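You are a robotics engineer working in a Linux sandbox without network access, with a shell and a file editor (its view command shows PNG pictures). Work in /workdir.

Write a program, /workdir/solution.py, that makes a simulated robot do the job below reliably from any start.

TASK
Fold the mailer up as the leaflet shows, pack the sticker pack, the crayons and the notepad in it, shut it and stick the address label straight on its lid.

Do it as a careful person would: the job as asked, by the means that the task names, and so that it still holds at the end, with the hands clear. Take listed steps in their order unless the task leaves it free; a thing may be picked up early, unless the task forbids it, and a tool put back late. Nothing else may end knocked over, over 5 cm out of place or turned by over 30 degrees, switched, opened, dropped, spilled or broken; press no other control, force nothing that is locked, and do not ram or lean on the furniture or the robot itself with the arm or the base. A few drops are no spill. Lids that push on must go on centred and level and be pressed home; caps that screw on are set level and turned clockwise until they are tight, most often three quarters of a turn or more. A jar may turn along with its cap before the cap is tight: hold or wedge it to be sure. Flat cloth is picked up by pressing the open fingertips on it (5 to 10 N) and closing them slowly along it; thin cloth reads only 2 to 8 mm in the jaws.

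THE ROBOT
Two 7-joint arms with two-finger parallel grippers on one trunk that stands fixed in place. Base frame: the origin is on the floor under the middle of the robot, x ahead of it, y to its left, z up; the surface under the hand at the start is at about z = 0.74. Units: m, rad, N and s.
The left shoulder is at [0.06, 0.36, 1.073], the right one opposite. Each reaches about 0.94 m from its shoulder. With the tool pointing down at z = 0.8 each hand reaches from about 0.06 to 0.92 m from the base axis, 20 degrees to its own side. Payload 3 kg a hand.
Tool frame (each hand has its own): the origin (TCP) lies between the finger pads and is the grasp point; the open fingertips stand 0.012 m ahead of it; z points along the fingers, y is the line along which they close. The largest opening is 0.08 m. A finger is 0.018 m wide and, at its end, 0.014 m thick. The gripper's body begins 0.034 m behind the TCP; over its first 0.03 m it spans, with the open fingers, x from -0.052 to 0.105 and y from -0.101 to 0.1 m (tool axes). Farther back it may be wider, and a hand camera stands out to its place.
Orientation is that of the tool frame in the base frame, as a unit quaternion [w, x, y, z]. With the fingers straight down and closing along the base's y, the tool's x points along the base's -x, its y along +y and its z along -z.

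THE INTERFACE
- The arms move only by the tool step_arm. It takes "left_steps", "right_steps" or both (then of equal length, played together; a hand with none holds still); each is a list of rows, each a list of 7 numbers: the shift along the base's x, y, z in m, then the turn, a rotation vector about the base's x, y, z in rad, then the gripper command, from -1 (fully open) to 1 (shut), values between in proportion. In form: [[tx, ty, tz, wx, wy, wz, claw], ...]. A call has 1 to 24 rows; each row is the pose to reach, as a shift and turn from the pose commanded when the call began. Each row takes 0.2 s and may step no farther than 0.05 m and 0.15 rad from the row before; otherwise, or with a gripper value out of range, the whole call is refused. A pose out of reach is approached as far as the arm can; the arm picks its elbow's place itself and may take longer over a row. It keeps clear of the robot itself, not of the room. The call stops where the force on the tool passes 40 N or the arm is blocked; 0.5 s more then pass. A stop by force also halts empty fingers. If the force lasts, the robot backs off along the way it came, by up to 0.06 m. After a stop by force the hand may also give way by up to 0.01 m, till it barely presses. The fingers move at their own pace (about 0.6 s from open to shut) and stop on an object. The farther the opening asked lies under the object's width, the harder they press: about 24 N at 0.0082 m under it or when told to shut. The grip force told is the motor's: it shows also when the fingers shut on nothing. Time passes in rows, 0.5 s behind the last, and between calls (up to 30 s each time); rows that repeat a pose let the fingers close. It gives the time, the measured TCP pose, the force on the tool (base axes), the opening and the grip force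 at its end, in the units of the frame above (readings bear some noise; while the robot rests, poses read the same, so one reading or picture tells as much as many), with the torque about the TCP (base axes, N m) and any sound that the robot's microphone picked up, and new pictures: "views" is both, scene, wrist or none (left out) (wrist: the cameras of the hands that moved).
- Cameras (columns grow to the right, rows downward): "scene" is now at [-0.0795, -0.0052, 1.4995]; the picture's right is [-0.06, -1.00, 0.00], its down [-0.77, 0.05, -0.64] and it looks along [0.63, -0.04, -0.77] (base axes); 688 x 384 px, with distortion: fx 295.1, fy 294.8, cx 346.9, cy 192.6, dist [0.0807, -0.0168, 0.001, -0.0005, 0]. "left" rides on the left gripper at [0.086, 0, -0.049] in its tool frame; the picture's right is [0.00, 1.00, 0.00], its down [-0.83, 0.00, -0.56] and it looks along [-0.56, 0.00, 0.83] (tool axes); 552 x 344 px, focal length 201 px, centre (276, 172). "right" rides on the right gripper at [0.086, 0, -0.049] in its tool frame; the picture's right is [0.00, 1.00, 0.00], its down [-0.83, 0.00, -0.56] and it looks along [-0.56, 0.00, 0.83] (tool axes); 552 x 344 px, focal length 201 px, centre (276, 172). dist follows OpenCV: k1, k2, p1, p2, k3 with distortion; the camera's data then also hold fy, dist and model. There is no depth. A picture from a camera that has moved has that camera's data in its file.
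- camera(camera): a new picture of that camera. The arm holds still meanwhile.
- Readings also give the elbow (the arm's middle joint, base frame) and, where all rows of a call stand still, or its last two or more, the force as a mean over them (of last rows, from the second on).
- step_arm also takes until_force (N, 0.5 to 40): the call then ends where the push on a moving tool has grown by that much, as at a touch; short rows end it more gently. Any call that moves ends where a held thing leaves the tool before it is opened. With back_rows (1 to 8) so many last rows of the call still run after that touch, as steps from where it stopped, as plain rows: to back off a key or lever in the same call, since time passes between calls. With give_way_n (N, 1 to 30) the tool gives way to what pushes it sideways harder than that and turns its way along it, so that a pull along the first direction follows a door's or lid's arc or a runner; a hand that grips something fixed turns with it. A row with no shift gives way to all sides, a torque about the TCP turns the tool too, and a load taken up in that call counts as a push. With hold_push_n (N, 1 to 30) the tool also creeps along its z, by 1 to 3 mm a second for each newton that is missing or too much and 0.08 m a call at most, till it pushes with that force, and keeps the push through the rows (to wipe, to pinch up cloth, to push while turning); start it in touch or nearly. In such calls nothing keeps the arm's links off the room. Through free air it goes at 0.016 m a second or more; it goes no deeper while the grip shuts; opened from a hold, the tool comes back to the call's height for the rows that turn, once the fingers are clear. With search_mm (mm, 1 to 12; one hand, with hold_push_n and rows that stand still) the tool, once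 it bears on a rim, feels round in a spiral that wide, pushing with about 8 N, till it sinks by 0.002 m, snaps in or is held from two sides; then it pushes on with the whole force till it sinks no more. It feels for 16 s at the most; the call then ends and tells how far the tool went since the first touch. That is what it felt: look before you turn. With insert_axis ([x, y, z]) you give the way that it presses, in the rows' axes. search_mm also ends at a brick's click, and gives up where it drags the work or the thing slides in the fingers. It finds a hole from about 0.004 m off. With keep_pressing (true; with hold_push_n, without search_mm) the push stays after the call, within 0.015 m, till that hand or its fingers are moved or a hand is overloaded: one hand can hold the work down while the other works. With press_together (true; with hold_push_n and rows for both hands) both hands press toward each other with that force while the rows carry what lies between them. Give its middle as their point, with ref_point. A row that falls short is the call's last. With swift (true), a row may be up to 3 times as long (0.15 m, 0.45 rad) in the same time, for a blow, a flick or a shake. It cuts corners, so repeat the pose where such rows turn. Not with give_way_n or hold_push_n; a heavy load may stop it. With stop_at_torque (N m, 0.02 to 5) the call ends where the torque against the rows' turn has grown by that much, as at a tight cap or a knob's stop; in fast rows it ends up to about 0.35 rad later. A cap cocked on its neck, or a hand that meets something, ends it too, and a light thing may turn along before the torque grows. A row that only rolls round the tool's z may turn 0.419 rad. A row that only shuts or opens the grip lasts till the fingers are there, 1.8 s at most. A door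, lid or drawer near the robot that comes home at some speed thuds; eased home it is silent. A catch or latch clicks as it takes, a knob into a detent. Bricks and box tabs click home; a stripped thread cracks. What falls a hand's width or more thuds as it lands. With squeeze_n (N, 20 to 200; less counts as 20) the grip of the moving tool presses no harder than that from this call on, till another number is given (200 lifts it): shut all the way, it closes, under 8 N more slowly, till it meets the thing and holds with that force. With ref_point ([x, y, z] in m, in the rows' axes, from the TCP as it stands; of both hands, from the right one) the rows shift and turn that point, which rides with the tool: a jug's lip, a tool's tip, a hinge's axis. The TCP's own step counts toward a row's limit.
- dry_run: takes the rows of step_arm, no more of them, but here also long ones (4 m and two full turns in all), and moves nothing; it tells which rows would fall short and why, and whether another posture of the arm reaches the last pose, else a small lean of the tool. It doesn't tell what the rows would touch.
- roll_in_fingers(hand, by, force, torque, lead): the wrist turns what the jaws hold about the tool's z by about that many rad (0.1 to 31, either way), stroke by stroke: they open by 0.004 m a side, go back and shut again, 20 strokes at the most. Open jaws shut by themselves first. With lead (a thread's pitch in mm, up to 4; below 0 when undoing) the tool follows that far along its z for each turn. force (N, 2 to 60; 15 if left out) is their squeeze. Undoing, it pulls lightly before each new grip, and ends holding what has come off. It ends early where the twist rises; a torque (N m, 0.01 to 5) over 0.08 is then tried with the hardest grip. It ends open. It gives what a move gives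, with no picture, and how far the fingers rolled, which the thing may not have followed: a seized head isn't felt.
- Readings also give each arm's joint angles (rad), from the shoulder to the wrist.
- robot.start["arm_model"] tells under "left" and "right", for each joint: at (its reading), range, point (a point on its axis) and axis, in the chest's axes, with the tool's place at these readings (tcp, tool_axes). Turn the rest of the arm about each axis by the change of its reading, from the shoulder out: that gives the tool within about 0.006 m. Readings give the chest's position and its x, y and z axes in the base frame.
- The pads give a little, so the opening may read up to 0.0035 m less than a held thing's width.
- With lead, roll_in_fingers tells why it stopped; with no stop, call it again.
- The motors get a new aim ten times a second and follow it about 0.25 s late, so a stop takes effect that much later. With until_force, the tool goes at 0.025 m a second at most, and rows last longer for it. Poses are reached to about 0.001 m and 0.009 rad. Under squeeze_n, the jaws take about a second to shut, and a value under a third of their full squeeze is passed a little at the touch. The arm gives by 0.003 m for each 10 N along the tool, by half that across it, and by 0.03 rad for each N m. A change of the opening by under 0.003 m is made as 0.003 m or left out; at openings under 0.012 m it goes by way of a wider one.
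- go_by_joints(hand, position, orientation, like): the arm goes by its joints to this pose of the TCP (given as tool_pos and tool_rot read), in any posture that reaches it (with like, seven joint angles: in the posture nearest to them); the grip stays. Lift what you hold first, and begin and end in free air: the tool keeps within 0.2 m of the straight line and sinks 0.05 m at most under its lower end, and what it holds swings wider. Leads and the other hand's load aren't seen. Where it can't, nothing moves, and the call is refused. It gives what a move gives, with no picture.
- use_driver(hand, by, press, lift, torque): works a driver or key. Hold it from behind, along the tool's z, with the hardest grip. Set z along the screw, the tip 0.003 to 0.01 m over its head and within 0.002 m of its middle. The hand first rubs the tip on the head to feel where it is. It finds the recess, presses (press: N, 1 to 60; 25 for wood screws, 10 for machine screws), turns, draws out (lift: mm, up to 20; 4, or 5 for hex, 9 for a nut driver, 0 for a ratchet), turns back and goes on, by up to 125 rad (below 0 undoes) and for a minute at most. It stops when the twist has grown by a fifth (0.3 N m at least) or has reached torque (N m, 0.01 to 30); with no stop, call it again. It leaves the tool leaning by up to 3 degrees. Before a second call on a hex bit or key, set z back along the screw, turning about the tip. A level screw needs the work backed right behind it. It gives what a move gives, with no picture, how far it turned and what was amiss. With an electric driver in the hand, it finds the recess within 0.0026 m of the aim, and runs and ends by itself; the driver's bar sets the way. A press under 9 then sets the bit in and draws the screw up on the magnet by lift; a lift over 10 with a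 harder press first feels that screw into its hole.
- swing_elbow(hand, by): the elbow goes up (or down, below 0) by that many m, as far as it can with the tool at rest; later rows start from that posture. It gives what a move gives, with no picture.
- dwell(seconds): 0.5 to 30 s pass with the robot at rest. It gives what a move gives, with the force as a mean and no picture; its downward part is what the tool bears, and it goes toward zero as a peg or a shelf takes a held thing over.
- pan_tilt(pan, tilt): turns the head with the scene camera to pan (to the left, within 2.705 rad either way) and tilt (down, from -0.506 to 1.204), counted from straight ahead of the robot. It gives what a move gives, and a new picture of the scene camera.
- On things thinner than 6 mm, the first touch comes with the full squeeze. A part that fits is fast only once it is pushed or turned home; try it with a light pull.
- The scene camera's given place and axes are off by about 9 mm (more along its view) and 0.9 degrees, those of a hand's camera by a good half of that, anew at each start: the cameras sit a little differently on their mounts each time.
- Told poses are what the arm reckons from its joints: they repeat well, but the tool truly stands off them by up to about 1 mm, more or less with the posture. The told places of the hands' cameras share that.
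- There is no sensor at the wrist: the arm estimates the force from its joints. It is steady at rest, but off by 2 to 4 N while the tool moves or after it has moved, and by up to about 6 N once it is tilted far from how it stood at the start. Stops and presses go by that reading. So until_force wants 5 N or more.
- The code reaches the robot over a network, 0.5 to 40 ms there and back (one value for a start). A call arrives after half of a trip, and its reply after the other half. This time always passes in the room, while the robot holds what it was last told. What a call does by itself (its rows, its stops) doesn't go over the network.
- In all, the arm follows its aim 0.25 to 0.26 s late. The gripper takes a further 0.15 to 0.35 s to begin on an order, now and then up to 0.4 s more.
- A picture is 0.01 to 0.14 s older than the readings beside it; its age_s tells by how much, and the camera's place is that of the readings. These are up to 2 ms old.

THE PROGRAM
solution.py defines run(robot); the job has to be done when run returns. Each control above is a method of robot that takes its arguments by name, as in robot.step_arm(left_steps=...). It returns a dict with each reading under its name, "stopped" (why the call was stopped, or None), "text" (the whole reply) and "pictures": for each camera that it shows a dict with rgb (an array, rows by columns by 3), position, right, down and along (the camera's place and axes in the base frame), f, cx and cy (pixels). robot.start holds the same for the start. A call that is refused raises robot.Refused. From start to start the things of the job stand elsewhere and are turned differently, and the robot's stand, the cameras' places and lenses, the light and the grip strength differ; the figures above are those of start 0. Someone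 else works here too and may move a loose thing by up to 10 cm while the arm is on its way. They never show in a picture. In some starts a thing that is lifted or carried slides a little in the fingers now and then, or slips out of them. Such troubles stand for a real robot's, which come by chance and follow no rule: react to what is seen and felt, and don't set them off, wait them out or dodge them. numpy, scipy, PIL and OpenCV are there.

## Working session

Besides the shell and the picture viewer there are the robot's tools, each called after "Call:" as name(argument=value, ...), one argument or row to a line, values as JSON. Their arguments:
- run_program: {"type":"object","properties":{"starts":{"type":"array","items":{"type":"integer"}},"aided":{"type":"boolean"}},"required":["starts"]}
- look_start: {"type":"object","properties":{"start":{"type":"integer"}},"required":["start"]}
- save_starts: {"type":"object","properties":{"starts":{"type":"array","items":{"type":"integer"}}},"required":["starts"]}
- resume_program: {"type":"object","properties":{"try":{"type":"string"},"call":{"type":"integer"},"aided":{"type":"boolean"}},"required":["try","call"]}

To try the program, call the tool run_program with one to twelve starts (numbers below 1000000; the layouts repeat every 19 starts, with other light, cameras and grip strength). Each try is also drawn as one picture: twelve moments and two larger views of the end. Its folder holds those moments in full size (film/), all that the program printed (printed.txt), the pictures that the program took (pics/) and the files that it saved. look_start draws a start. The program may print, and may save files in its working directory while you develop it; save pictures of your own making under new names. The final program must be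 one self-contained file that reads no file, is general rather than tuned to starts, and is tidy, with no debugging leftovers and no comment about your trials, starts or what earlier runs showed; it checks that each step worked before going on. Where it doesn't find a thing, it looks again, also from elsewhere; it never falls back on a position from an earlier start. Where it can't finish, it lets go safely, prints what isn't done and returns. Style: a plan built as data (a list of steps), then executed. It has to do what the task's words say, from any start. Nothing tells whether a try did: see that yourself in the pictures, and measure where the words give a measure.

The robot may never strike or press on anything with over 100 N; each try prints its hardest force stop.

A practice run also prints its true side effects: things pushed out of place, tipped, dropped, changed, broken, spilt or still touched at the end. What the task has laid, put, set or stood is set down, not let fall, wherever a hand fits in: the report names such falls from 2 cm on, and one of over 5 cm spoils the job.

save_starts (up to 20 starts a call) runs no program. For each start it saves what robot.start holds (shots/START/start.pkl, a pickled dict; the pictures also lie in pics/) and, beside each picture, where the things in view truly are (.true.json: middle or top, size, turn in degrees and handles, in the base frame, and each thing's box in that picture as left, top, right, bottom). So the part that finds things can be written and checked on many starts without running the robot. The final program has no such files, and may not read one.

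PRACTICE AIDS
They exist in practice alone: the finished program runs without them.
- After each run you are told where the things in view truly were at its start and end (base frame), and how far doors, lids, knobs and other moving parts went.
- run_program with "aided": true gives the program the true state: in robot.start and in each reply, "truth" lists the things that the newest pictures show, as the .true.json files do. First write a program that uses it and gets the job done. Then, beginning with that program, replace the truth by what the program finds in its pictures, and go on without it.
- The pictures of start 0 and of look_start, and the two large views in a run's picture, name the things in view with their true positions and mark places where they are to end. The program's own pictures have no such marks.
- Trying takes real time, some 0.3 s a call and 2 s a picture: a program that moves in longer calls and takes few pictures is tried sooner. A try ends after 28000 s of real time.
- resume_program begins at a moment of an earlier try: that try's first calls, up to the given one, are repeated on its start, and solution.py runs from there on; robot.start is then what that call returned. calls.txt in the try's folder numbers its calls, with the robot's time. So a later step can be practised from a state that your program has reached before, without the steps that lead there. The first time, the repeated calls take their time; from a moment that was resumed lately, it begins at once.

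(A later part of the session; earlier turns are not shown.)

```bash
cd /workdir && cat src/e_job.py
```

```text
# ---------------------------------------------------------------- the job

SET_TIME = 25.0             # s that a crease is held over-bent, so that it stays folded
LABEL_POSTURE = (-0.7, 0.3, 0.3, 2.6, 1.7, 0.95, -0.7)
LID_TOP = 62.0
LABEL_ASIDE = 17.0          # mm that the leaflet shows the label right of the lid's middle
SHELF_ROOM = [(-302, -60, 222, 288, OVER_TRAY), (-178, -122, 222, 275, LOW)]
LID_ROOM = [(60, 284, 228, 298, OVER_TRAY), (158, 245, 225, 297, LOW), (120, 185, 145, 200, OVER_TRAY),
            (-335, -135, -25, 25, OVER_TRAY), (-225, -155, -105, 105, OVER_TRAY)]
HOLD_ROOM = [(-268, -90, -170, 45, OVER_TRAY), (-236, -180, -90, -35, LOW)]
EARS_ROOM = [(200, 268, -30, 100, LOW), (150, 305, -120, 100, OVER_TRAY), (100, 180, 100, 168, OVER_TRAY), (180, 290, 100, 170, OVER_FEEDER)]
SIDE_ROOM = [(100, 222, -60, 60, LOW), (200, 308, -75, -5, LOW), (200, 348, -78, 0, OVER_TRAY), (180, 240, -165, -78, OVER_TRAY),
             (40, 330, 60, 195, OVER_FEEDER)]
SHUT_ROOM = [(-300, 300, -85, -30, OVER_TRAY), (-35, 35, 60, 200, LOW), (-50, 50, 200, 260, OVER_FEEDER)]


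class Job(Bench):
    """The steps of the job, and the checks on them."""

    def require(self, bends):
        """Looks at the mailer and makes sure that these creases are bent at least so far."""
        self.locate(*bends)
        self.unsure.clear()
        for name, least in bends.items():
            if self.bends[name] < least:
                raise Trouble(f"the {name} stands at only {self.bends[name]:.0f} degrees")

    # -- the back wall

    def lid_shelf(self, angle, aside=0.0):
        """The pose of the open left hand whose lower finger carries the tuck flap, with the back wall bent by `angle`."""
        at = np.array([58 + aside, 59, -20]) + 205 * turn((1, 0, 0), angle)[:, 1]
        return self.mailer.of("left").pose(at, attitude(BEHIND, 48, OUTWARD), WIDEST, (0, -WIDEST / 2, FINGERTIP))

    def lid_pusher(self, hand, angle, aside=0.0, slack=0.0):
        """The pose of a finger behind the lid, with the back wall bent by `angle`."""
        radius = np.interp(angle, [90, 135], [200, 120])
        axes = attitude(BEHIND, np.interp(angle, [90, 135], [42, 22]), np.interp(angle, [80, 125], [0, 90]))
        _, along, normal = turn((1, 0, 0), angle).T
        at = np.array([np.interp(angle, [80, 115], [58, 0]) + aside, 59, 1.5]) + radius * along - (1.5 + slack) * normal
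        return self.mailer.of(hand).pose(at, axes, point=leading_corner(axes, normal))

    def make_room_for_walls(self):
        def crowding(places):
            room = np.max([self.clearance(places, LID_ROOM, hand) for hand in HANDS], axis=0)
            return self.cramp(places, "left") ** 2 / 60 - 4 * np.minimum(room, 22)
        self.bring_to_edge(BLANK + SHELF_ROOM, crowding)

    def start_back_wall(self):
        """Tips the blank over the table's edge, gets a finger under the lid and bends it up far enough to reach under later."""
        self.make_room_for_walls()
        arms, shelf = self.arms, self.lid_shelf
        tipper, on_base = (self.mailer.pose(at, attitude(BEHIND)) for at in ((-25, -113, 0), (0, -25, CARD)))
        self.approach({"right": [raised(on_base, 140), raised(tipper, 90)], "left": [raised(shelf(17, 38), 70)]})
        arms.move({"right": [raised(tipper, 9)], "left": [shelf(17, 38)]})
        arms.go("right", raised(tipper, -4), pace=3, rest=2)
        arms.go("left", shelf(17), pace=12)
        arms.go("right", raised(tipper, 20), pace=5)
        arms.go("right", raised(on_base, 40))
        self.press("right", on_base, 15)
        arms.go("left", *map(shelf, span(17, 60, 8)), pace=20, rest=2)
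        self.expect({"back wall": 22})
        arms.go("left", *map(shelf, span(60, 21, 8)), shelf(21, 100), pace=20)
        arms.move({"left": [raised(shelf(21, 100), 90)], "right": [raised(on_base, 120)]})

    def raise_back_wall(self):
        arms, rest = self.arms, self.bends["back wall"]
        hand = max(("right", "left"), key=lambda hand: min(self.clearance(self.place(), LID_ROOM, hand)[0], 20))
        helper, pusher = OTHER[hand], partial(self.lid_pusher, hand)
        lean = 20 * (helper == "right")     # upright so near its shoulder, that wrist would be in the lid's way
        holder = self.mailer.of(helper).pose((188, 0, CARD), attitude(OUTWARD, lean, OUTWARD), 70, (9 * (lean > 0), 0, FINGERTIP))
        self.approach({helper: [raised(holder, 120)]})
        self.press(helper, holder, 16)
        beside = pusher(rest, 47, 24)
        arms.go(hand, raised(beside, 110), beside)
        arms.go(hand, pusher(rest, 0, 24), pace=12)
        self.expect({"base": 0, "back wall": 84, "lid": 9})
        arms.go(hand, *map(pusher, span(rest, 154, 6)), pace=20)
        arms.wait(SET_TIME)
        arms.go(hand, *map(pusher, span(154, 82, 6)), pace=25)
        arms.move({hand: [pusher(82, 120)], helper: [raised(holder, 110)]})

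    # -- the front wall

    def wall_pusher(self, angle, slack=0.0):
        """The pose of a left finger under the front wall, bent by `angle`."""
        along, normal = (np.array([0, -np.cos(a), np.sin(a)]) for a in np.radians([angle, angle + 90]))
        axes = attitude(AHEAD, np.interp(angle, [0, 20], [30, 43]), BEHIND)
        at = np.array([35, -58, 1.5]) - (1.5 + slack) * normal
        at += 58 * along + 10 * axes[:, 2] if angle < 45 else 46 * along
        return self.mailer.of("left").pose(at, axes, point=leading_corner(axes, normal))

    def raise_front_wall(self):
        self.make_room_for_walls()
        arms, pusher = self.arms, self.wall_pusher
        holder = self.mailer.pose((25, 15, CARD), attitude(BEHIND, 42, AHEAD), point=(-9, 0, FINGERTIP))
        under = pusher(-1, 2)
        before = shifted(under, -12 * self.mailer.axes[:, 1])
        self.approach({"left": [raised(before, 70)], "right": [raised(holder, 100)]})
        arms.move({"left": [before, under], "right": [raised(holder, 30)]})
        self.press("right", holder, 16)
        self.expect({"front wall": 80})
        arms.go("left", *map(pusher, span(0, 143, 10)), pace=12)
        arms.wait(SET_TIME)
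        arms.go("left", *[pusher(angle, 2) for angle in span(143, 70, 10)], pace=20)
        clear = {"left": raised(pusher(70, 10), 90), "right": raised(holder, 130)}
        arms.move({hand: [pose, self.aside(hand, pose, 70, 20)] for hand, pose in clear.items()})

    # -- the ears

    def front_ear_pusher(self, hand, angle, slack=0.0):
        """The pose of a finger behind the front ear, bent by `angle`."""
        axes, normal = attitude(np.interp(angle, [40, 100], [-55, -75]), 8, -30), heading(angle + 90)
        at = (94.8, -59, 36) + np.interp(angle, [0, 60], [50, 42]) * heading(angle) - (CARD / 2 + slack) * normal
        return self.mailer.of(hand).pose(at, axes, point=leading_corner(axes, normal))

    def back_ear_pusher(self, hand, angle, slack=0.0):
        """The pose of a hand astride the back ear, bent by `angle`; it keeps in front of the lid."""
        camera, toward, gap = (np.interp(angle, [10, 40, 55, 70, 125, 150], values) for values in
                               ([12, -3, -35, -62, -85, -88], [12, 0, -18, -38, -45, -55], [70, 48, 34, 30, 30, 4]))
        axes, normal = attitude(camera, np.interp(angle, [110, 150], [30, 24]), toward), heading(-angle - 90)
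        hinge = (94.8, np.interp(angle, [60, 130], [60, 65]), 28)       # the back wall gives way
        at = hinge + np.interp(angle, [30, 85, 128], [46, 33, 47]) * heading(-angle) - (CARD / 2 + slack) * normal
        return self.mailer.of(hand).pose(at, axes, gap, (leading_corner(axes, normal)[0], -gap / 2, FINGERTIP))

    def fold_ears(self, hand):
        self.take_hold(OTHER[hand], lean=35)
        self.carry(self.work_place(EARS_ROOM + HOLD_ROOM, hand, FLAPS + BOX))
        for name, action in ((hand + " back ear", self.fold_back_ear), (hand + " front ear", self.fold_front_ear)):
            if self.bends.get(name, 0) < 70:
                self.expect({name: 84})
                action(hand)

    def fold_back_ear(self, hand):
        arms, pusher = self.arms, self.back_ear_pusher
        astride = pusher(hand, 0, 12 + 58 / np.tan(np.radians(np.clip(self.bends["back wall"], 68, 90))))
        above = raised(astride, 62)
        arms.go(hand, self.aside(hand, above, 40), above, astride)
        arms.go(hand, *[pusher(hand, angle) for angle in span(0, 163, 12)], pace=12, rest=3, may_stop=True)
        clear = pusher(hand, 78, 10)
        arms.go(hand, *[pusher(hand, angle, 3) for angle in span(163, 85, 15)], clear, drawn_back(clear, 50), pace=20)
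        arms.go(hand, shifted(arms.aim[hand], self.mailer.of(hand).axes @ (70, -20, 60)))
        self.park()

    def fold_front_ear(self, hand):
        arms, pusher = self.arms, self.front_ear_pusher
        arms.go(hand, raised(pusher(hand, 0, 14), 70), pusher(hand, 0, 14))
        arms.go(hand, *[pusher(hand, angle) for angle in span(0, 150, 15)], pace=12, rest=3)
        clear = pusher(hand, 68, 15)
        arms.go(hand, *[pusher(hand, angle, 3) for angle in span(150, 75, 15)], clear, raised(clear, 50), pace=20)

    # -- the sides

    def side_shelf(self, hand, tip, lean=42.0, gap=WIDEST, along=-42.0):
        """The pose of an open hand, leaning outward, with the outer finger's tip at `tip` (X, height)."""
        return self.mailer.of(hand).pose((tip[0], along, tip[1]), attitude(BEHIND, lean, OUTWARD), gap, (0, -gap / 2, FINGERTIP))

    def side_pusher(self, hand, angle):
        """The pose of the outer finger just above the outer wall, bent by `angle`."""
        tip = (98.3, 0) + 58 * heading(angle)[:2] + 27 * heading(angle + 36)[:2]
        return self.side_shelf(hand, tip, *(np.interp(angle, [25, 85], v) for v in ([42, 22], [WIDEST, 55], [-30, -5])))

    def roller(self, hand, pad, height, gap):
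        """The pose with the inner finger's pad at X = `pad` and its tip at that height."""
        return self.mailer.of(hand).pose((pad, -6, height), attitude(BEHIND), gap, (0, gap / 2, FINGERTIP))

    def fold_side(self, hand):
        first = self.bends.get(OTHER[hand] + " outer wall", 0) < 45
        self.take_hold(OTHER[hand], lean=35 if first else 0)
        self.carry(self.work_place(SIDE_ROOM + HOLD_ROOM * first, hand, BOX + (FLAPS if first else SIDE_ROOM)[:1]))
        if self.bends.get(hand + " outer wall", 0) < 25:
            self.raise_side(hand)
        if self.bends["back wall"] < 83:
            self.square_back_wall(hand)
        self.roll_side(hand)

    def raise_side(self, hand):
        """Tips the mailer to get a finger under the side flap, and bends the outer wall up."""
        arms, helper = self.arms, OTHER[hand]
        aside = self.side_shelf(hand, (232, 14))
        arms.go(hand, raised(aside, 60))
        arms.move({hand: [aside], helper: [self.wall_grip(helper, lift=40)]}, pace=12, rest=1)
        arms.go(hand, self.side_shelf(hand, (206, 14)), pace=8)
        arms.move({helper: [self.wall_grip(helper, lift=-3)], hand: [self.side_shelf(hand, (197, 27))]}, pace=8)
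        self.expect({hand + " outer wall": 40})
        arms.go(hand, *[self.side_pusher(hand, angle) for angle in span(12, 75, 8)], pace=10, rest=1)
        arms.go(hand, *[self.side_pusher(hand, angle) for angle in span(75, 28, 8)], pace=20)

    def square_back_wall(self, hand):
        """Pushes the lid from behind, so that the back wall stands as upright as its crease allows."""
        arms = self.arms
        def behind(angle, out):
            at = (out, 59 + 195 * np.cos(np.radians(angle)), 195)
            return self.mailer.of(hand).pose(at, attitude(BEHIND, 42, OUTWARD), point=(9, 14, FINGERTIP))
        back = min(68, self.bends["back wall"] - 4)
        arms.go(hand, opened(raised(arms.aim[hand], 50), 40), behind(95, 165), behind(back, 150), behind(back, 55))
        arms.go(hand, behind(103, 55), pace=12, rest=2)
        arms.go(hand, behind(80, 55), pace=12)
        arms.go(hand, behind(80, 165))
        self.bends["back wall"] = 86

    def roll_side(self, hand):
        """Rolls the inner wall over the ears, clamps it to the outer wall and presses it till its two tabs click into their slots."""
        arms, clicks = self.arms, self.arms.clicks
        def roller(*stations, **options):
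            arms.go(hand, *[self.roller(hand, *station) for station in stations], **options)
        rolling = (102, 79, 65), (84, 68, 65), (72, 58, 65), (62, 46, 65), (60, 28, 65), (62, 20, 65)
        roller((215, 150, 30), (210, 68, 30))
        roller((165, 78, 30), (125, 84, 30), *rolling, pace=7)
        self.expect(side_bends(hand, SPRUNG))
        roller((74, 20, 28), (86, 21, 18), pace=2)
        for height in (12, 11, 10, 9):
            roller((95, 22, 0), pace=2, rest=3)
            if arms.opening(hand) < 3 * CARD + 1.5:
                roller((95, height, 0), pace=2, rest=3, may_stop=True, squeeze_n=20)
                roller((95, 19, 0), pace=4, squeeze_n=200)
            roller((86, 21, 18), rest=2)
            if arms.clicks >= clicks + 2:
                roller((86, 9, 18), pace=2, rest=2, may_stop=True)
                roller((80, 24, 30), (80, 90, 30))
                break
        else:
            roller(*reversed(rolling), pace=12)
            if not self.attempt:
                raise Trouble("the tabs have not both clicked in")
        self.bends.update({hand + " front ear": 90, hand + " back ear": 90, **side_bends(hand, LATCHED)})
        roller((200, 140, 60))

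    # -- packing

    def make_room_to_pack(self):
        """Stands the box where the arm passes its open lid on the way to the tray."""
        def crowding(places):
            items = np.array([item.origin[:2] for item in self.items.values()]) - places[:, None, :2]
            left = -(items * np.stack([np.cos(np.radians(places[:, 2:])), np.sin(np.radians(places[:, 2:]))], -1)).sum(-1)
            return 1500 * np.maximum(0.28 - left.min(1), 0)
        self.take_hold("left", lean=0)
        self.carry(self.work_place([(-160, 160, -35, 35, OVER_TRAY)], "right", BOX, ["left"], crowding))
        self.let_go()

    @staticmethod
    def item_grip(frame, at, gap):
        return frame.pose(at, attitude(BEHIND, 10, BEHIND), gap)

    def pick_item(self, name):
        arms, item = self.arms, ITEMS[name]
        width = item.size[0]
        self.seek_item(name, self.look("left", "scene"))
        for _ in range(3):
            top = Frame(self.items[name].origin, wrap(self.items[name].yaw + 115, 180) - 115)
            arms.go("left", self.item_grip(top, (0, 0, 110), width + 14), rest=1)
            self.seek_item(name, self.look("left"))
            if np.linalg.norm(top.local(self.items[name].origin)) < 20:
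                break
        top = Frame(self.items[name].origin, top.yaw + wrap(self.items[name].yaw - top.yaw, 180))
        arms.go("left", self.item_grip(top, (0, 0, 25), width + 14))
        arms.go("left", self.item_grip(top, (0, 0, -8), width + 14), pace=10)
        if abs(arms.grip("left", width - 10) - width) > 5:
            raise Trouble(f"the {name} is not between the fingers")
        self.loads["left"] = name, arms.aim["left"]
        arms.go("left", raised(arms.aim["left"], 30), pace=15)

    def pack(self, name, x, floor):
        """Lays an item into the box at that X, on what is `floor` mm high there."""
        arms, (width, _, height) = self.arms, ITEMS[name].size
        if "left" not in self.loads:
            self.pick_item(name)
        def at(*point, gap=width - 10):
            return self.item_grip(self.mailer, point, gap)
        self.approach({"left": [at(-260, -50, 45), at(-165, -50, 45)]})
        arms.go("left", at(-160, -50, 82), at(x, -30, 82), at(x, -4, 78))
        arms.go("left", at(x, 0, 62), at(x, 2, floor + height - 7.5), pace=8)
        if abs(arms.opening("left") - width) > 5:
            raise Trouble(f"the {name} has slipped out of the fingers")
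        arms.grip("left", width + 8)
        del self.loads["left"]
        arms.go("left", at(x, -5, 70, gap=width + 8), at(x, -45, 110, gap=width + 8))

    def require_packed(self, name):
        for view in self.look("left"):
            pixels = item_pixels(view, ITEMS[name])
            if len(pixels) < 100 or (np.abs(self.mailer.local(view.at_height(pixels.mean(0), TABLE + 0.025))[:2]) > (75, 45)).any():
                raise Trouble(f"the {name} is not seen in the box")
        self.arms.go("left", self.item_grip(self.mailer, (-260, -50, 120), WIDEST))
        self.locate()

    # -- shutting

    def make_room_to_shut(self):
        if self.clearance(self.place(), SHUT_ROOM) < 12 or any(self.cramp(self.place(), hand) > 20 for hand in HANDS):
            self.take_hold("left", lean=0)
            self.carry(self.work_place(SHUT_ROOM, "right", BOX))
            self.let_go()
            self.locate()

    def on_panel(self, name, point, bends):
        """Where a point of the flat blank lies in the formed box with these further bends."""
        axes, shift = fold({"back wall": 90, **bends})[name]
        return axes @ np.array(point, float) + shift

    def wing_grip(self, hand, lid, wing, twist, lean, gap, slack=0.0):
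        """The pose of a hand astride a lid wing, with its rear finger on the wing's back."""
        at = self.on_panel("right lid wing", (107, 197, -slack), {"lid": lid, "right lid wing": wing})
        return self.mailer.of(hand).pose(at, attitude(-twist, lean, -twist), gap, (-9, -max(gap, CARD) / 2, FINGERTIP))

    def tuck_wings(self):
        """Folds both wings in and lowers the lid by them till they are between the side walls.

        The box is too light to push against: a wing is turned in a pinch until a push on it meets that on the other.
        """
        arms, lid = self.arms, self.bends["lid"]
        bent = {hand: min(self.bends.get(hand + " lid wing", 0), 40) for hand in HANDS}
        def move(hands, stations, **options):
            arms.move({hand: [self.wing_grip(hand, *station) for station in stations(bent[hand])] for hand in hands}, **options)
        astride = {hand: self.wing_grip(hand, lid, wing, wing, 27, 50, 23.5) for hand, wing in bent.items()}
        self.approach({hand: [self.aside(hand, astride[hand], 90, 40)] for hand in HANDS})
        arms.move({hand: [astride[hand]] for hand in HANDS}, pace=20)
        move(HANDS, lambda wing: [(lid, wing, wing, 27, 16, 6.5), (2, wing, wing, 27, 16, 6.5), (2, wing, wing, 27, 0)], pace=5, rest=4)
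        if not all(1.0 < arms.opening(hand) < 8.0 for hand in HANDS):
            raise Trouble("the wings are not between the fingers")
        self.expect({"left lid wing": 40, "right lid wing": 40})
        move(HANDS, lambda wing: [(2, angle, angle, 27, 0) for angle in np.linspace(wing, 40, 5)], pace=8)
        for hand in HANDS:
            move([hand], lambda _: [(2, angle, angle, 27, 0) for angle in (52, 64, 76)], pace=8)
            move([hand], lambda _: [(2, 77, 76, 27, 10)], rest=3)
            move([hand], lambda _: [(2, 82, 66, 28, 22), (2, 88, 44, 31, 34), (2, 96, 22, 35, 44), (2, 103, 6, 40, 46)], pace=5)
        self.expect({"lid": 50, "left lid wing": 90, "right lid wing": 90})
        move(HANDS, lambda _: [(angle, 103, 6, 41, 46) for angle in span(8, 58, 6)], pace=5)
        arms.move({hand: [self.aside(hand, arms.aim[hand], 45, up) for up in (0, 70)] for hand in HANDS}, pace=20)

    def lid_keeper(self, slope, behind=0.0):
        """The pose of the right hand with one finger behind the box and one on the lid, which gapes by `slope`."""
        at = (0, 61.5 + behind, LID_TOP - 43 + 52.5 * np.tan(np.radians(slope)))
        return self.mailer.pose(at, attitude(OUTWARD, 38, AHEAD), 70, (0, -35, FINGERTIP))

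    def flap_pusher(self, slope, angle, slack=0.0):
        """The pose of the left fingers on the tuck flap, bent by `angle`. They slide up it, which keeps the lid from sinking."""
        at = self.on_panel("tuck flap", (0, 231.7 + np.interp(angle, [0, 95], [44, 33]), -slack), {"lid": 90 - slope, "tuck flap": angle})
        return self.mailer.of("left").pose(at, attitude(BEHIND, np.interp(angle, [0, 60], [25, 40]), BEHIND), 50, (-9, 0, FINGERTIP))

    def shut_lid(self):
        """Bends the tuck flap in, lowers the lid till the flap is behind the front wall, and presses the lid home."""
        arms, keeper, pusher = self.arms, self.lid_keeper, self.flap_pusher
        gape = 90 - self.bends["lid"]
        arms.go("right", raised(keeper(gape, 20), 90), keeper(gape + 6, 5))
        arms.go("right", keeper(30, 5), keeper(30), pace=6)
        arms.go("left", pusher(30, 0, 50), pusher(30, 0, 12))
        arms.go("left", *[pusher(30, angle) for angle in span(0, 116, 10)], pace=7)
        descent = (30, 116), (26, 113), (22, 109), (19, 105)
        arms.move({"left": [pusher(*stage) for stage in descent], "right": [keeper(slope) for slope, _ in descent]}, pace=4)
        arms.go("right", keeper(11), pace=2)
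        self.expect({"lid": 85, "tuck flap": 90})
        clear = shifted(arms.aim["left"], -25 * self.mailer.axes[:, 1])
        arms.go("left", clear, raised(clear, 45), pace=15)
        presser = self.mailer.of("left").pose((0, -42, LID_TOP), attitude(BEHIND, 30, BEHIND), 50, (9, 0, FINGERTIP))
        arms.go("left", raised(presser, 35), raised(presser, 16), pace=10)
        arms.go("right", keeper(30, 8), raised(keeper(30, 20), 60), self.aside("right", keeper(30, 20), 160, 100))
        arms.go("left", raised(presser, -6), pace=4, rest=10)
        arms.go("left", raised(presser, 80), pace=20)

    # -- the label

    @staticmethod
    def label_grip(frame, at, gap=0.0):
        """The pose of the right hand with its pads sloping down toward the label's far end and their foremost corner at `at`."""
        axes = turn(turn((1, 0, 0), -40) @ UP, 50) @ attitude(INWARD, 50, BEHIND)
        return frame.pose(at, axes, gap, (-9, 0, FINGERTIP))

    def peel_label(self):
        arms = self.arms
        arms.go("right", self.label.pose((0, -20, 130), attitude(BEHIND), 40), rest=2)
        self.seek_label(self.look("right"))
        grip = partial(self.label_grip, self.label)
        arms.go("right", self.label.pose((40, -70, 150), attitude(BEHIND), 40))
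        arms.take_posture("right", LABEL_POSTURE, grip((0, -70, 90)))
        arms.go("right", grip((0, -70, 3), 40))
        arms.go("right", grip((0, -28, 3), 40), pace=8)
        arms.go("right", grip((0, -28, 3)), rest=4)
        self.loads["right"] = "label", arms.aim["right"]
        arms.go("right", *[grip((0, y, z)) for y, z in ((-24, 15), (-18, 35), (-5, 60), (-5, 100))], pace=4)

    def stick_label(self):
        """Lays the label on the lid from its far end on and holds it down while the fingers leave it."""
        arms = self.arms
        if "right" not in self.loads:
            self.peel_label()
        def laying(slope, gap=0.0):
            at = np.array([LABEL_ASIDE, 43, LID_TOP]) - 72 * turn((1, 0, 0), -slope)[:, 1]
            return shifted(self.label_grip(self.mailer, at, gap), gap / 2 * self.mailer.axes @ turn((1, 0, 0), -40) @ UP)
        self.approach({"right": [self.aside("right", laying(46), 90, 70)]}, pace=25)
        arms.go("right", raised(laying(46), 25), pace=20)
        arms.go("right", *map(laying, span(46, 11, 7)), pace=3)
        holder = self.mailer.of("left").pose((10 - LABEL_ASIDE, 26, LID_TOP), attitude(OUTWARD, 27, OUTWARD), point=(9, 0, FINGERTIP))
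        arms.go("left", self.aside("left", holder, 60, 70), raised(holder, 30))
        self.press("left", holder, 14)
        arms.go("right", laying(11, 7), laying(11, 14), rest=3)
        del self.loads["right"]
        away = shifted(arms.aim["right"], -45 * self.mailer.axes[:, 1])
        arms.go("right", away, pace=4)
        arms.move({"right": [self.aside("right", away, 120, 120)], "left": [raised(holder, 40)]})
        self.retire({"right": self.parked("right")})

    def smooth_label(self):
        for y in (33, 16, 0, -16, -33):
            dab = self.mailer.pose((LABEL_ASIDE, y, LID_TOP), attitude(BEHIND), 14)
            self.arms.go("left", raised(dab, 22))
            self.arms.go("left", raised(dab, 4), raised(dab, -4), raised(dab, -4), raised(dab, 12), pace=5)
        self.arms.go("left", raised(dab, 110))

    def require_label(self):
        self.locate()
        lid = Frame(self.mailer.world((LABEL_ASIDE, 0, LID_TOP)), self.mailer.yaw)
        label = next(filter(None, (find_label(view, lid, 90) for view in self.look(*HANDS, "scene"))), None)
        if label is None or abs(wrap(label.yaw - lid.yaw, 180)) > 6:
            raise Trouble("the label is not seen straight on the lid")
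```

```bash
cd /workdir && cat src/d_bench.py
```

```text
# ---------------------------------------------------------------- looking about and moving the mailer

INWARD, AHEAD, OUTWARD, BEHIND = 180.0, 90.0, 0.0, 270.0     # bearings in a hand's own frame
CAMERAS = ("scene", *HANDS)
ELBOWS_UP = (0.08, -0.32, 0.0, 2.79, 0.0, 0.67, 0.08)
HOLD_POSTURE = (0.8, 0.2, -0.1, 2.7, 1.0, 0.5, -1.9)
LOOKOUTS = ((0.40, 0.34), (0.52, 0.42), (0.42, 0.47), (0.60, 0.33))     # x and sideways distance, m
TRAY_FLOOR = TABLE + 0.004
FEEDER_TOP = TABLE + 0.075
OVERHANG = 29.0             # mm of the front wall that stick out over the table's edge
GOOD_FIT = 0.62             # share of the mailer's outline that has to match the views

# The room that a step needs round the mailer, as (X from, X to, Y from, Y to, what it passes above), in mm.
# X runs out to the side of the hand that does the step.
BOX = [(-102, 102, -62, 62, LOW), (-140, 140, 40, 110, OVER_TRAY), (-90, 90, 110, 135, OVER_FEEDER)]
FLAPS = [(-222, 222, -60, 60, LOW), (-150, 150, -115, 115, LOW)]
SLIDE_ROOM = [(190, 260, -10, 40, OVER_TRAY)]
BLANK = FLAPS + [(-136, 136, 140, 210, LOW), (-83, 83, 210, 283, LOW)]


class Bench:
    """What is known of the table and of the mailer on it, and the ways to shift the mailer."""

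    def __init__(self, robot):
        self.robot, self.arms = robot, Arms(robot)
        self.mounts = {camera: np.zeros(6) for camera in CAMERAS}
        self.gains = {}
        self.mailer = Frame((0.5, 0.0, TABLE), -90)     # the frame of the mailer's base
        self.bends = {}                                 # degrees that each crease is bent
        self.unsure = set()                             # creases that were bent since the last check
        self.edge = self.room = self.label = None
        self.items = {}
        self.holder, self.lean = None, 0.0              # the hand that pinches the front wall
        self.loads = {}                                 # for each hand, what it carries and the pose where it took that
        self.attempt = 0

    # -- looking

    def look(self, *cameras):
        views = []
        for camera in cameras:
            picture = self.robot.camera(camera=camera)["pictures"][camera]
            if camera not in self.gains:
                self.gains[camera] = white_balance(picture)
            views.append(View(camera, picture, self.mounts[camera], self.gains[camera]))
        return views

    def expect(self, bends):
        """Notes the bends that a move is about to leave in the card."""
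        self.bends.update(bends)
        self.unsure.update(name for name in bends if not name.endswith(("wall top", "inner wall")))

    def free_hands(self):
        return [hand for hand in HANDS if hand != self.holder]

    def parked(self, hand, mailer=None, shift=0.0):
        """A pose clear of the mailer from which the hand's camera sees it."""
        x, y, _ = (mailer or self.mailer).origin
        y = min(y - 0.33, -0.3) if hand == "right" else np.clip(y + 0.33, 0.27, 0.43)
        frame = Frame((np.clip(x - 0.05, 0.42, 0.48), y, TABLE), -90, SIDE[hand])
        return frame.pose((0, -shift, 200 + shift), attitude(-50), self.arms.aim[hand].gap if hand in self.loads else WIDEST)

    def aside(self, hand, pose, outward, up=0.0):
        return shifted(pose, self.mailer.of(hand).axes @ (outward, 0, up))

    def park(self, shift=0.0):
        self.retire({hand: self.parked(hand, shift=shift) for hand in self.free_hands()})

    def retire(self, poses):
        """Takes hands that are clear of everything to these poses, with the elbows up and the wrists unwound."""
        arms = self.arms
        away = [hand for hand, pose in poses.items() if np.linalg.norm(arms.aim[hand].place - pose.place) > 0.06]
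        for hand in list(filter(arms.wound_up, away)):
            arms.take_posture(hand, ELBOWS_UP, shifted(poses[hand], (0, -50 * SIDE[hand], 50)))
            away.remove(hand)
        arms.move({hand: [pose] for hand, pose in poses.items()}, rest=1)
        for hand in filter(arms.wound_up, away):
            arms.take_posture(hand, ELBOWS_UP)

    def lookout(self, hand, number):
        x, aside = LOOKOUTS[number % len(LOOKOUTS)]
        aside = max(aside, 0.3 - SIDE[hand] * self.mailer.origin[1] * bool(self.bends))
        return Frame((x, 0, TABLE), -90, SIDE[hand]).pose((1000 * aside, 0, 240), attitude(BEHIND), WIDEST)

    def seek(self, hand, what, find, views=()):
        """Finds a thing in the views at hand, else in new ones from other places."""
        for number in range(len(LOOKOUTS) + 1):
            if number:
                self.arms.go(hand, self.lookout(hand, number - 1), rest=1)
                views = self.look(hand, "scene")
            found = next(filter(None, map(find, views)), None)
            if found:
                return found
        raise Trouble(f"the {what} is nowhere to be seen")

    def seek_item(self, name, views=()):
        self.items[name] = self.seek("left", name, lambda view: find_item(view, ITEMS[name], TRAY_FLOOR, 5.0), views)

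    def seek_label(self, views=()):
        plane = Frame((0.58, -0.38, FEEDER_TOP), -90)
        self.label = self.seek("right", "label", lambda view: find_label(view, plane, 300), views)

    def survey(self):
        """Finds everything on the table. Seen from three sides, the flat blank also shows how the cameras sit."""
        arms = self.arms
        self.retire({hand: self.lookout(hand, self.attempt) for hand in HANDS})
        self.robot.pan_tilt(pan=0.0, tilt=0.92)
        views = self.look(*CAMERAS)
        guesses = [search_mailer(views, Frame((0.5, 0.0, TABLE), yaw), {}, 240, 30) for yaw in range(0, 360, 60)]
        fits = [fit_mailer(views, guess, {}, mounts=self.mounts, reaches=(14, 10, 6, 3)) for guess in guesses]
        self.mailer = max(fits, key=lambda fit: fit[2])[0]
        square = Frame(self.mailer.origin, -90)
        for at, camera in (((140, -70, 240), -60), ((140, 30, 180), 10)):
            arms.move({hand: [square.of(hand).pose(at, attitude(camera), WIDEST)] for hand in HANDS}, rest=2)
            views += self.look(*HANDS)
        self.mailer, _, share = fit_mailer(views, self.mailer, {}, mounts=self.mounts, reaches=(14, 10, 6, 3, 2, 2))
        self.edge = find_table_edge(views, self.mailer.origin[1])
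        if share < 0.8 or self.edge is None:
            raise Trouble("the blank and the table's edge are not clearly seen")
        for name in ITEMS:
            self.seek_item(name, [view for view in views if view.camera == "left"])
        self.seek_label([view for view in views if view.camera == "right"])
        self.room = Room(views, self.edge, np.mean([item.origin for item in self.items.values()], axis=0), self.label.origin)

    def locate(self, *gauged):
        """Parks the free hands and finds the mailer, its lid's bends and those of the `gauged` creases."""
        for shift in (0, 50, 100):
            self.park(shift)
            views = self.look("scene", *self.free_hands())
            for reach in (0, 140):
                frame = search_mailer(views, self.mailer, self.bends, reach, 40) if reach else self.mailer
                frame, bends, share = self._match(views, frame, gauged)
                if share > GOOD_FIT:
                    self.mailer, self.bends = frame, bends
                    return
        raise Trouble("the mailer is not clearly seen")

    def may_rock(self):
        """While the back wall is low, a raised front wall lets the mailer rest on its base or on its lid."""
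        return "front wall" in self.bends and self.bends["back wall"] < 45

    def _match(self, views, frame, gauged):
        bends = dict(self.bends)
        gauged = ["base"] * self.may_rock() + [name for name in PANELS if name in gauged and name != "base"]
        loose = sorted({*gauged, "back wall", "lid"}) if bends else []
        for _ in range(2):
            for name in gauged:
                bends.update(gauge_bend(views, frame, bends, name))
            before = frame
            frame, bends, share = fit_mailer(views, frame, bends, loose)
            if share > GOOD_FIT and np.linalg.norm(before.local(frame.origin)) < 4:
                break
        return frame, bends, share

    def approach(self, routes, **options):
        """Takes the hands near the mailer and makes sure that it has not been moved meanwhile."""
        self.arms.move(routes, **options)
        if np.median([stray_share(view, self.mailer, self.bends) for view in self.look("scene", *self.free_hands())]) > 0.045:
            raise Trouble("the mailer is no longer where it was")

    # -- choosing where the mailer is to stand

    @staticmethod
    def spots(places, hand, points):
        """For each place (x, y, yaw) of the mailer, where points (X, Y) of a hand's frame lie on the table."""
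        spots = np.array([SIDE[hand] * x + 1j * y for x, y in points]) / 1000
        spots = places[:, :1] + 1j * places[:, 1:2] + np.exp(1j * np.radians(places[:, 2:])) * spots
        return np.stack([spots.real, spots.imag], -1)

    def place(self):
        return np.array([[*self.mailer.origin[:2], self.mailer.yaw]])

    def clearance(self, places, needs, hand="right"):
        """For each place of the mailer, the mm that are left round the room it needs."""
        gaps = [np.full(len(places), np.inf)]
        for x0, x1, y0, y1, level in needs:
            border = [(x, y) for x in span(x0, x1, 20) for y in span(y0, y1, 20) if x in (x0, x1) or y in (y0, y1)]
            gaps.append(self.room.gap(self.spots(places, hand, border), level).min(1))
        return np.min(gaps, axis=0)

    def cramp(self, places, hand):
        """For each place of the mailer, the mm by which that hand's wrist would come too near its shoulder."""
        wrists = self.spots(places, hand, [(190, -110), (300, 0)]) - self.arms.chains[hand].points[1, :2]
        return np.maximum((320, 280) - 1000 * np.linalg.norm(wrists, axis=-1), 0).max(1)

    def best_place(self, xs, ys, yaws, liked, needs, hand, body, penalty):
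        """The frame near `liked` that has room for the step, and for the mailer's `body` on the way there."""
        places = np.stack(np.meshgrid(xs, ys, yaws), -1).reshape(-1, 3)
        here = np.array([*self.mailer.origin[:2], np.mean(yaws) + wrap(self.mailer.yaw - np.mean(yaws))])
        on_way = np.min([self.clearance(here + (places - here) * share, body, hand) for share in (0.25, 0.5, 0.75)], axis=0)
        room = np.minimum(self.clearance(places, body + needs, hand), 22) + np.minimum(on_way, 8)
        x, y, yaw = places[np.argmin((((places - liked) / (0.018, 0.036, 5.0)) ** 2).sum(1) - 4 * room + penalty(places))]
        return Frame((x, y, TABLE), yaw)

    def work_place(self, needs, hand, body, hands=HANDS, crowding=lambda places: 0):
        def penalty(places):
            return sum(self.cramp(places, each) ** 2 for each in hands) / 12 + crowding(places)
        xs = span(max(0.36, self.edge + 0.075), 0.58, 0.01)
        return self.best_place(xs, span(-0.26, 0.16, 0.01), span(-115, -65, 5), (0.47, 0.0, -90), needs, hand, body, penalty)

    # -- sliding the flat blank

    def bring_to_edge(self, needs, penalty):
        """Slides the blank till its front wall sticks out squarely over the table's edge."""
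        x, ys = self.edge + (117 - OVERHANG) / 1000, span(-0.26, 0.16, 0.01)
        goal = self.best_place([x], ys, [-90], (x, -0.04, -90), needs, "right", [], penalty)
        for _ in range(9):
            across, ahead, _ = goal.local(self.mailer.origin)
            angle = wrap(goal.yaw - self.mailer.yaw)
            if abs(across) < 14 and abs(ahead) < 4 and abs(angle) < 3:
                return
            stop = goal
            if abs(angle) > 45:
                yaw = self.mailer.yaw + angle / np.ceil(abs(angle) / 45)
                stop = self.best_place(span(x - 0.02, x + 0.15, 0.01), ys, [yaw], (*goal.origin[:2], yaw), [], "right", BLANK, lambda places: 0)
            self.slide(stop)
            self.locate()
        raise Trouble("the blank does not follow the fingers")

    def slide(self, goal):
        """One stroke of both hands, pressed on the blank. It is longer by what the arms give and the fingers slip."""
        arms, start = self.arms, self.mailer
        angle, shift = wrap(goal.yaw - start.yaw), goal.origin - start.origin
        angle = 1.35 * angle + np.clip(angle, -1, 1)
        shift *= 1.08 + 0.004 / max(np.linalg.norm(shift), 0.004)
        askew = wrap(start.yaw + angle / 2 + 90)
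        askew -= np.clip(askew, *np.clip(30 - abs(angle) / 2, 0, 20) * np.array([-1, 1]))
        places = self.place() + np.outer((0, 0.5, 1), (*shift[:2], angle)) - (0, 0, askew)
        apart = {"left": 130, "right": 120 if self.clearance(places, SLIDE_ROOM).min() > 8 else 62}
        def fingers(hand, share, height):
            blank = Frame(start.origin + shift * share, start.yaw + angle * share)
            frame = Frame(blank.world((0, 15, 0)), blank.yaw - askew, SIDE[hand])
            return frame.pose((apart[hand], 0, height), attitude(OUTWARD, 12, OUTWARD))
        self.approach({hand: [fingers(hand, 0, 120)] for hand in HANDS})
        arms.move({hand: [fingers(hand, 0, 9)] for hand in HANDS})
        arms.move({hand: [fingers(hand, 0, 1)] for hand in HANDS}, pace=TOUCH)
        arms.move({hand: [fingers(hand, share, 1) for share in span(0, 1, 0.125)] for hand in HANDS}, pace=6, swing=0.05, may_stop=True)
        arms.move({hand: [raised(arms.aim[hand], 90)] for hand in HANDS})

    # -- holding the mailer by its front wall

    def wall_grip(self, hand, frame=None, lift=0.0, gap=0.0):
        """The pose of a hand that pinches the front wall, with the mailer standing at `frame`."""
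        at = (80 - self.lean / 5, -59, 46 + lift + self.lean / 15)
        return (frame or self.mailer).of(hand).pose(at, attitude(OUTWARD, self.lean, OUTWARD), gap, (0, 0, 0))

    def take_hold(self, hand, lean):
        if (self.holder, self.lean) == (hand, lean):
            return
        arms = self.arms
        if self.holder:
            self.let_go()
            self.locate()
        self.lean = lean
        around = self.wall_grip(hand, gap=56)
        before = shifted(around, -18 * self.mailer.axes[:, 1])
        arms.go(hand, self.parked(hand, shift=50))
        arms.take_posture(hand, HOLD_POSTURE, raised(shifted(before, self.mailer.of(hand).axes @ (35, -25, 0)), 80))
        self.approach({hand: [raised(before, 50)]})
        arms.go(hand, before, around, pace=25)
        self.holder = hand
        if not 1.0 < arms.grip(hand, 0) < 8.0:
            raise Trouble("the front wall is not between the fingers")
        self.bends["front wall"] = 90

    def carry(self, goal):
        """Draws the mailer over the table to the goal and holds it down there."""
        hand, other = self.holder, OTHER[self.holder]
        if np.linalg.norm(self.mailer.local(goal.origin)) > 12 or abs(wrap(goal.yaw - self.mailer.yaw)) > 3:
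            self.arms.move({hand: [self.wall_grip(hand, lift=2), self.wall_grip(hand, goal, 2)],
                            other: [self.arms.aim[other], self.parked(other, goal)]}, pace=14, swing=0.05)
            self.mailer = goal
        self.arms.go(hand, self.wall_grip(hand, lift=-3 - self.lean / 12), pace=2)
        if self.arms.opening(hand) < 1.0:
            raise Trouble("the front wall has slipped out of the fingers")
        self.locate()

    def let_go(self):
        hand, arms, ahead = self.holder, self.arms, self.mailer.axes[:, 1]
        self.holder = None
        arms.grip(hand, 56)
        before = shifted(arms.aim[hand], -18 * ahead)
        arms.go(hand, before, raised(before, 55), raised(shifted(before, self.mailer.of(hand).axes @ (35, -25, 0)), 80))

    def press(self, hand, pose, newtons):
        """Sets the fingers down on the card at `pose` and leans on it."""
        self.arms.go(hand, raised(pose, 5))
        self.arms.go(hand, raised(pose, -GIVE * newtons), pace=TOUCH)
```

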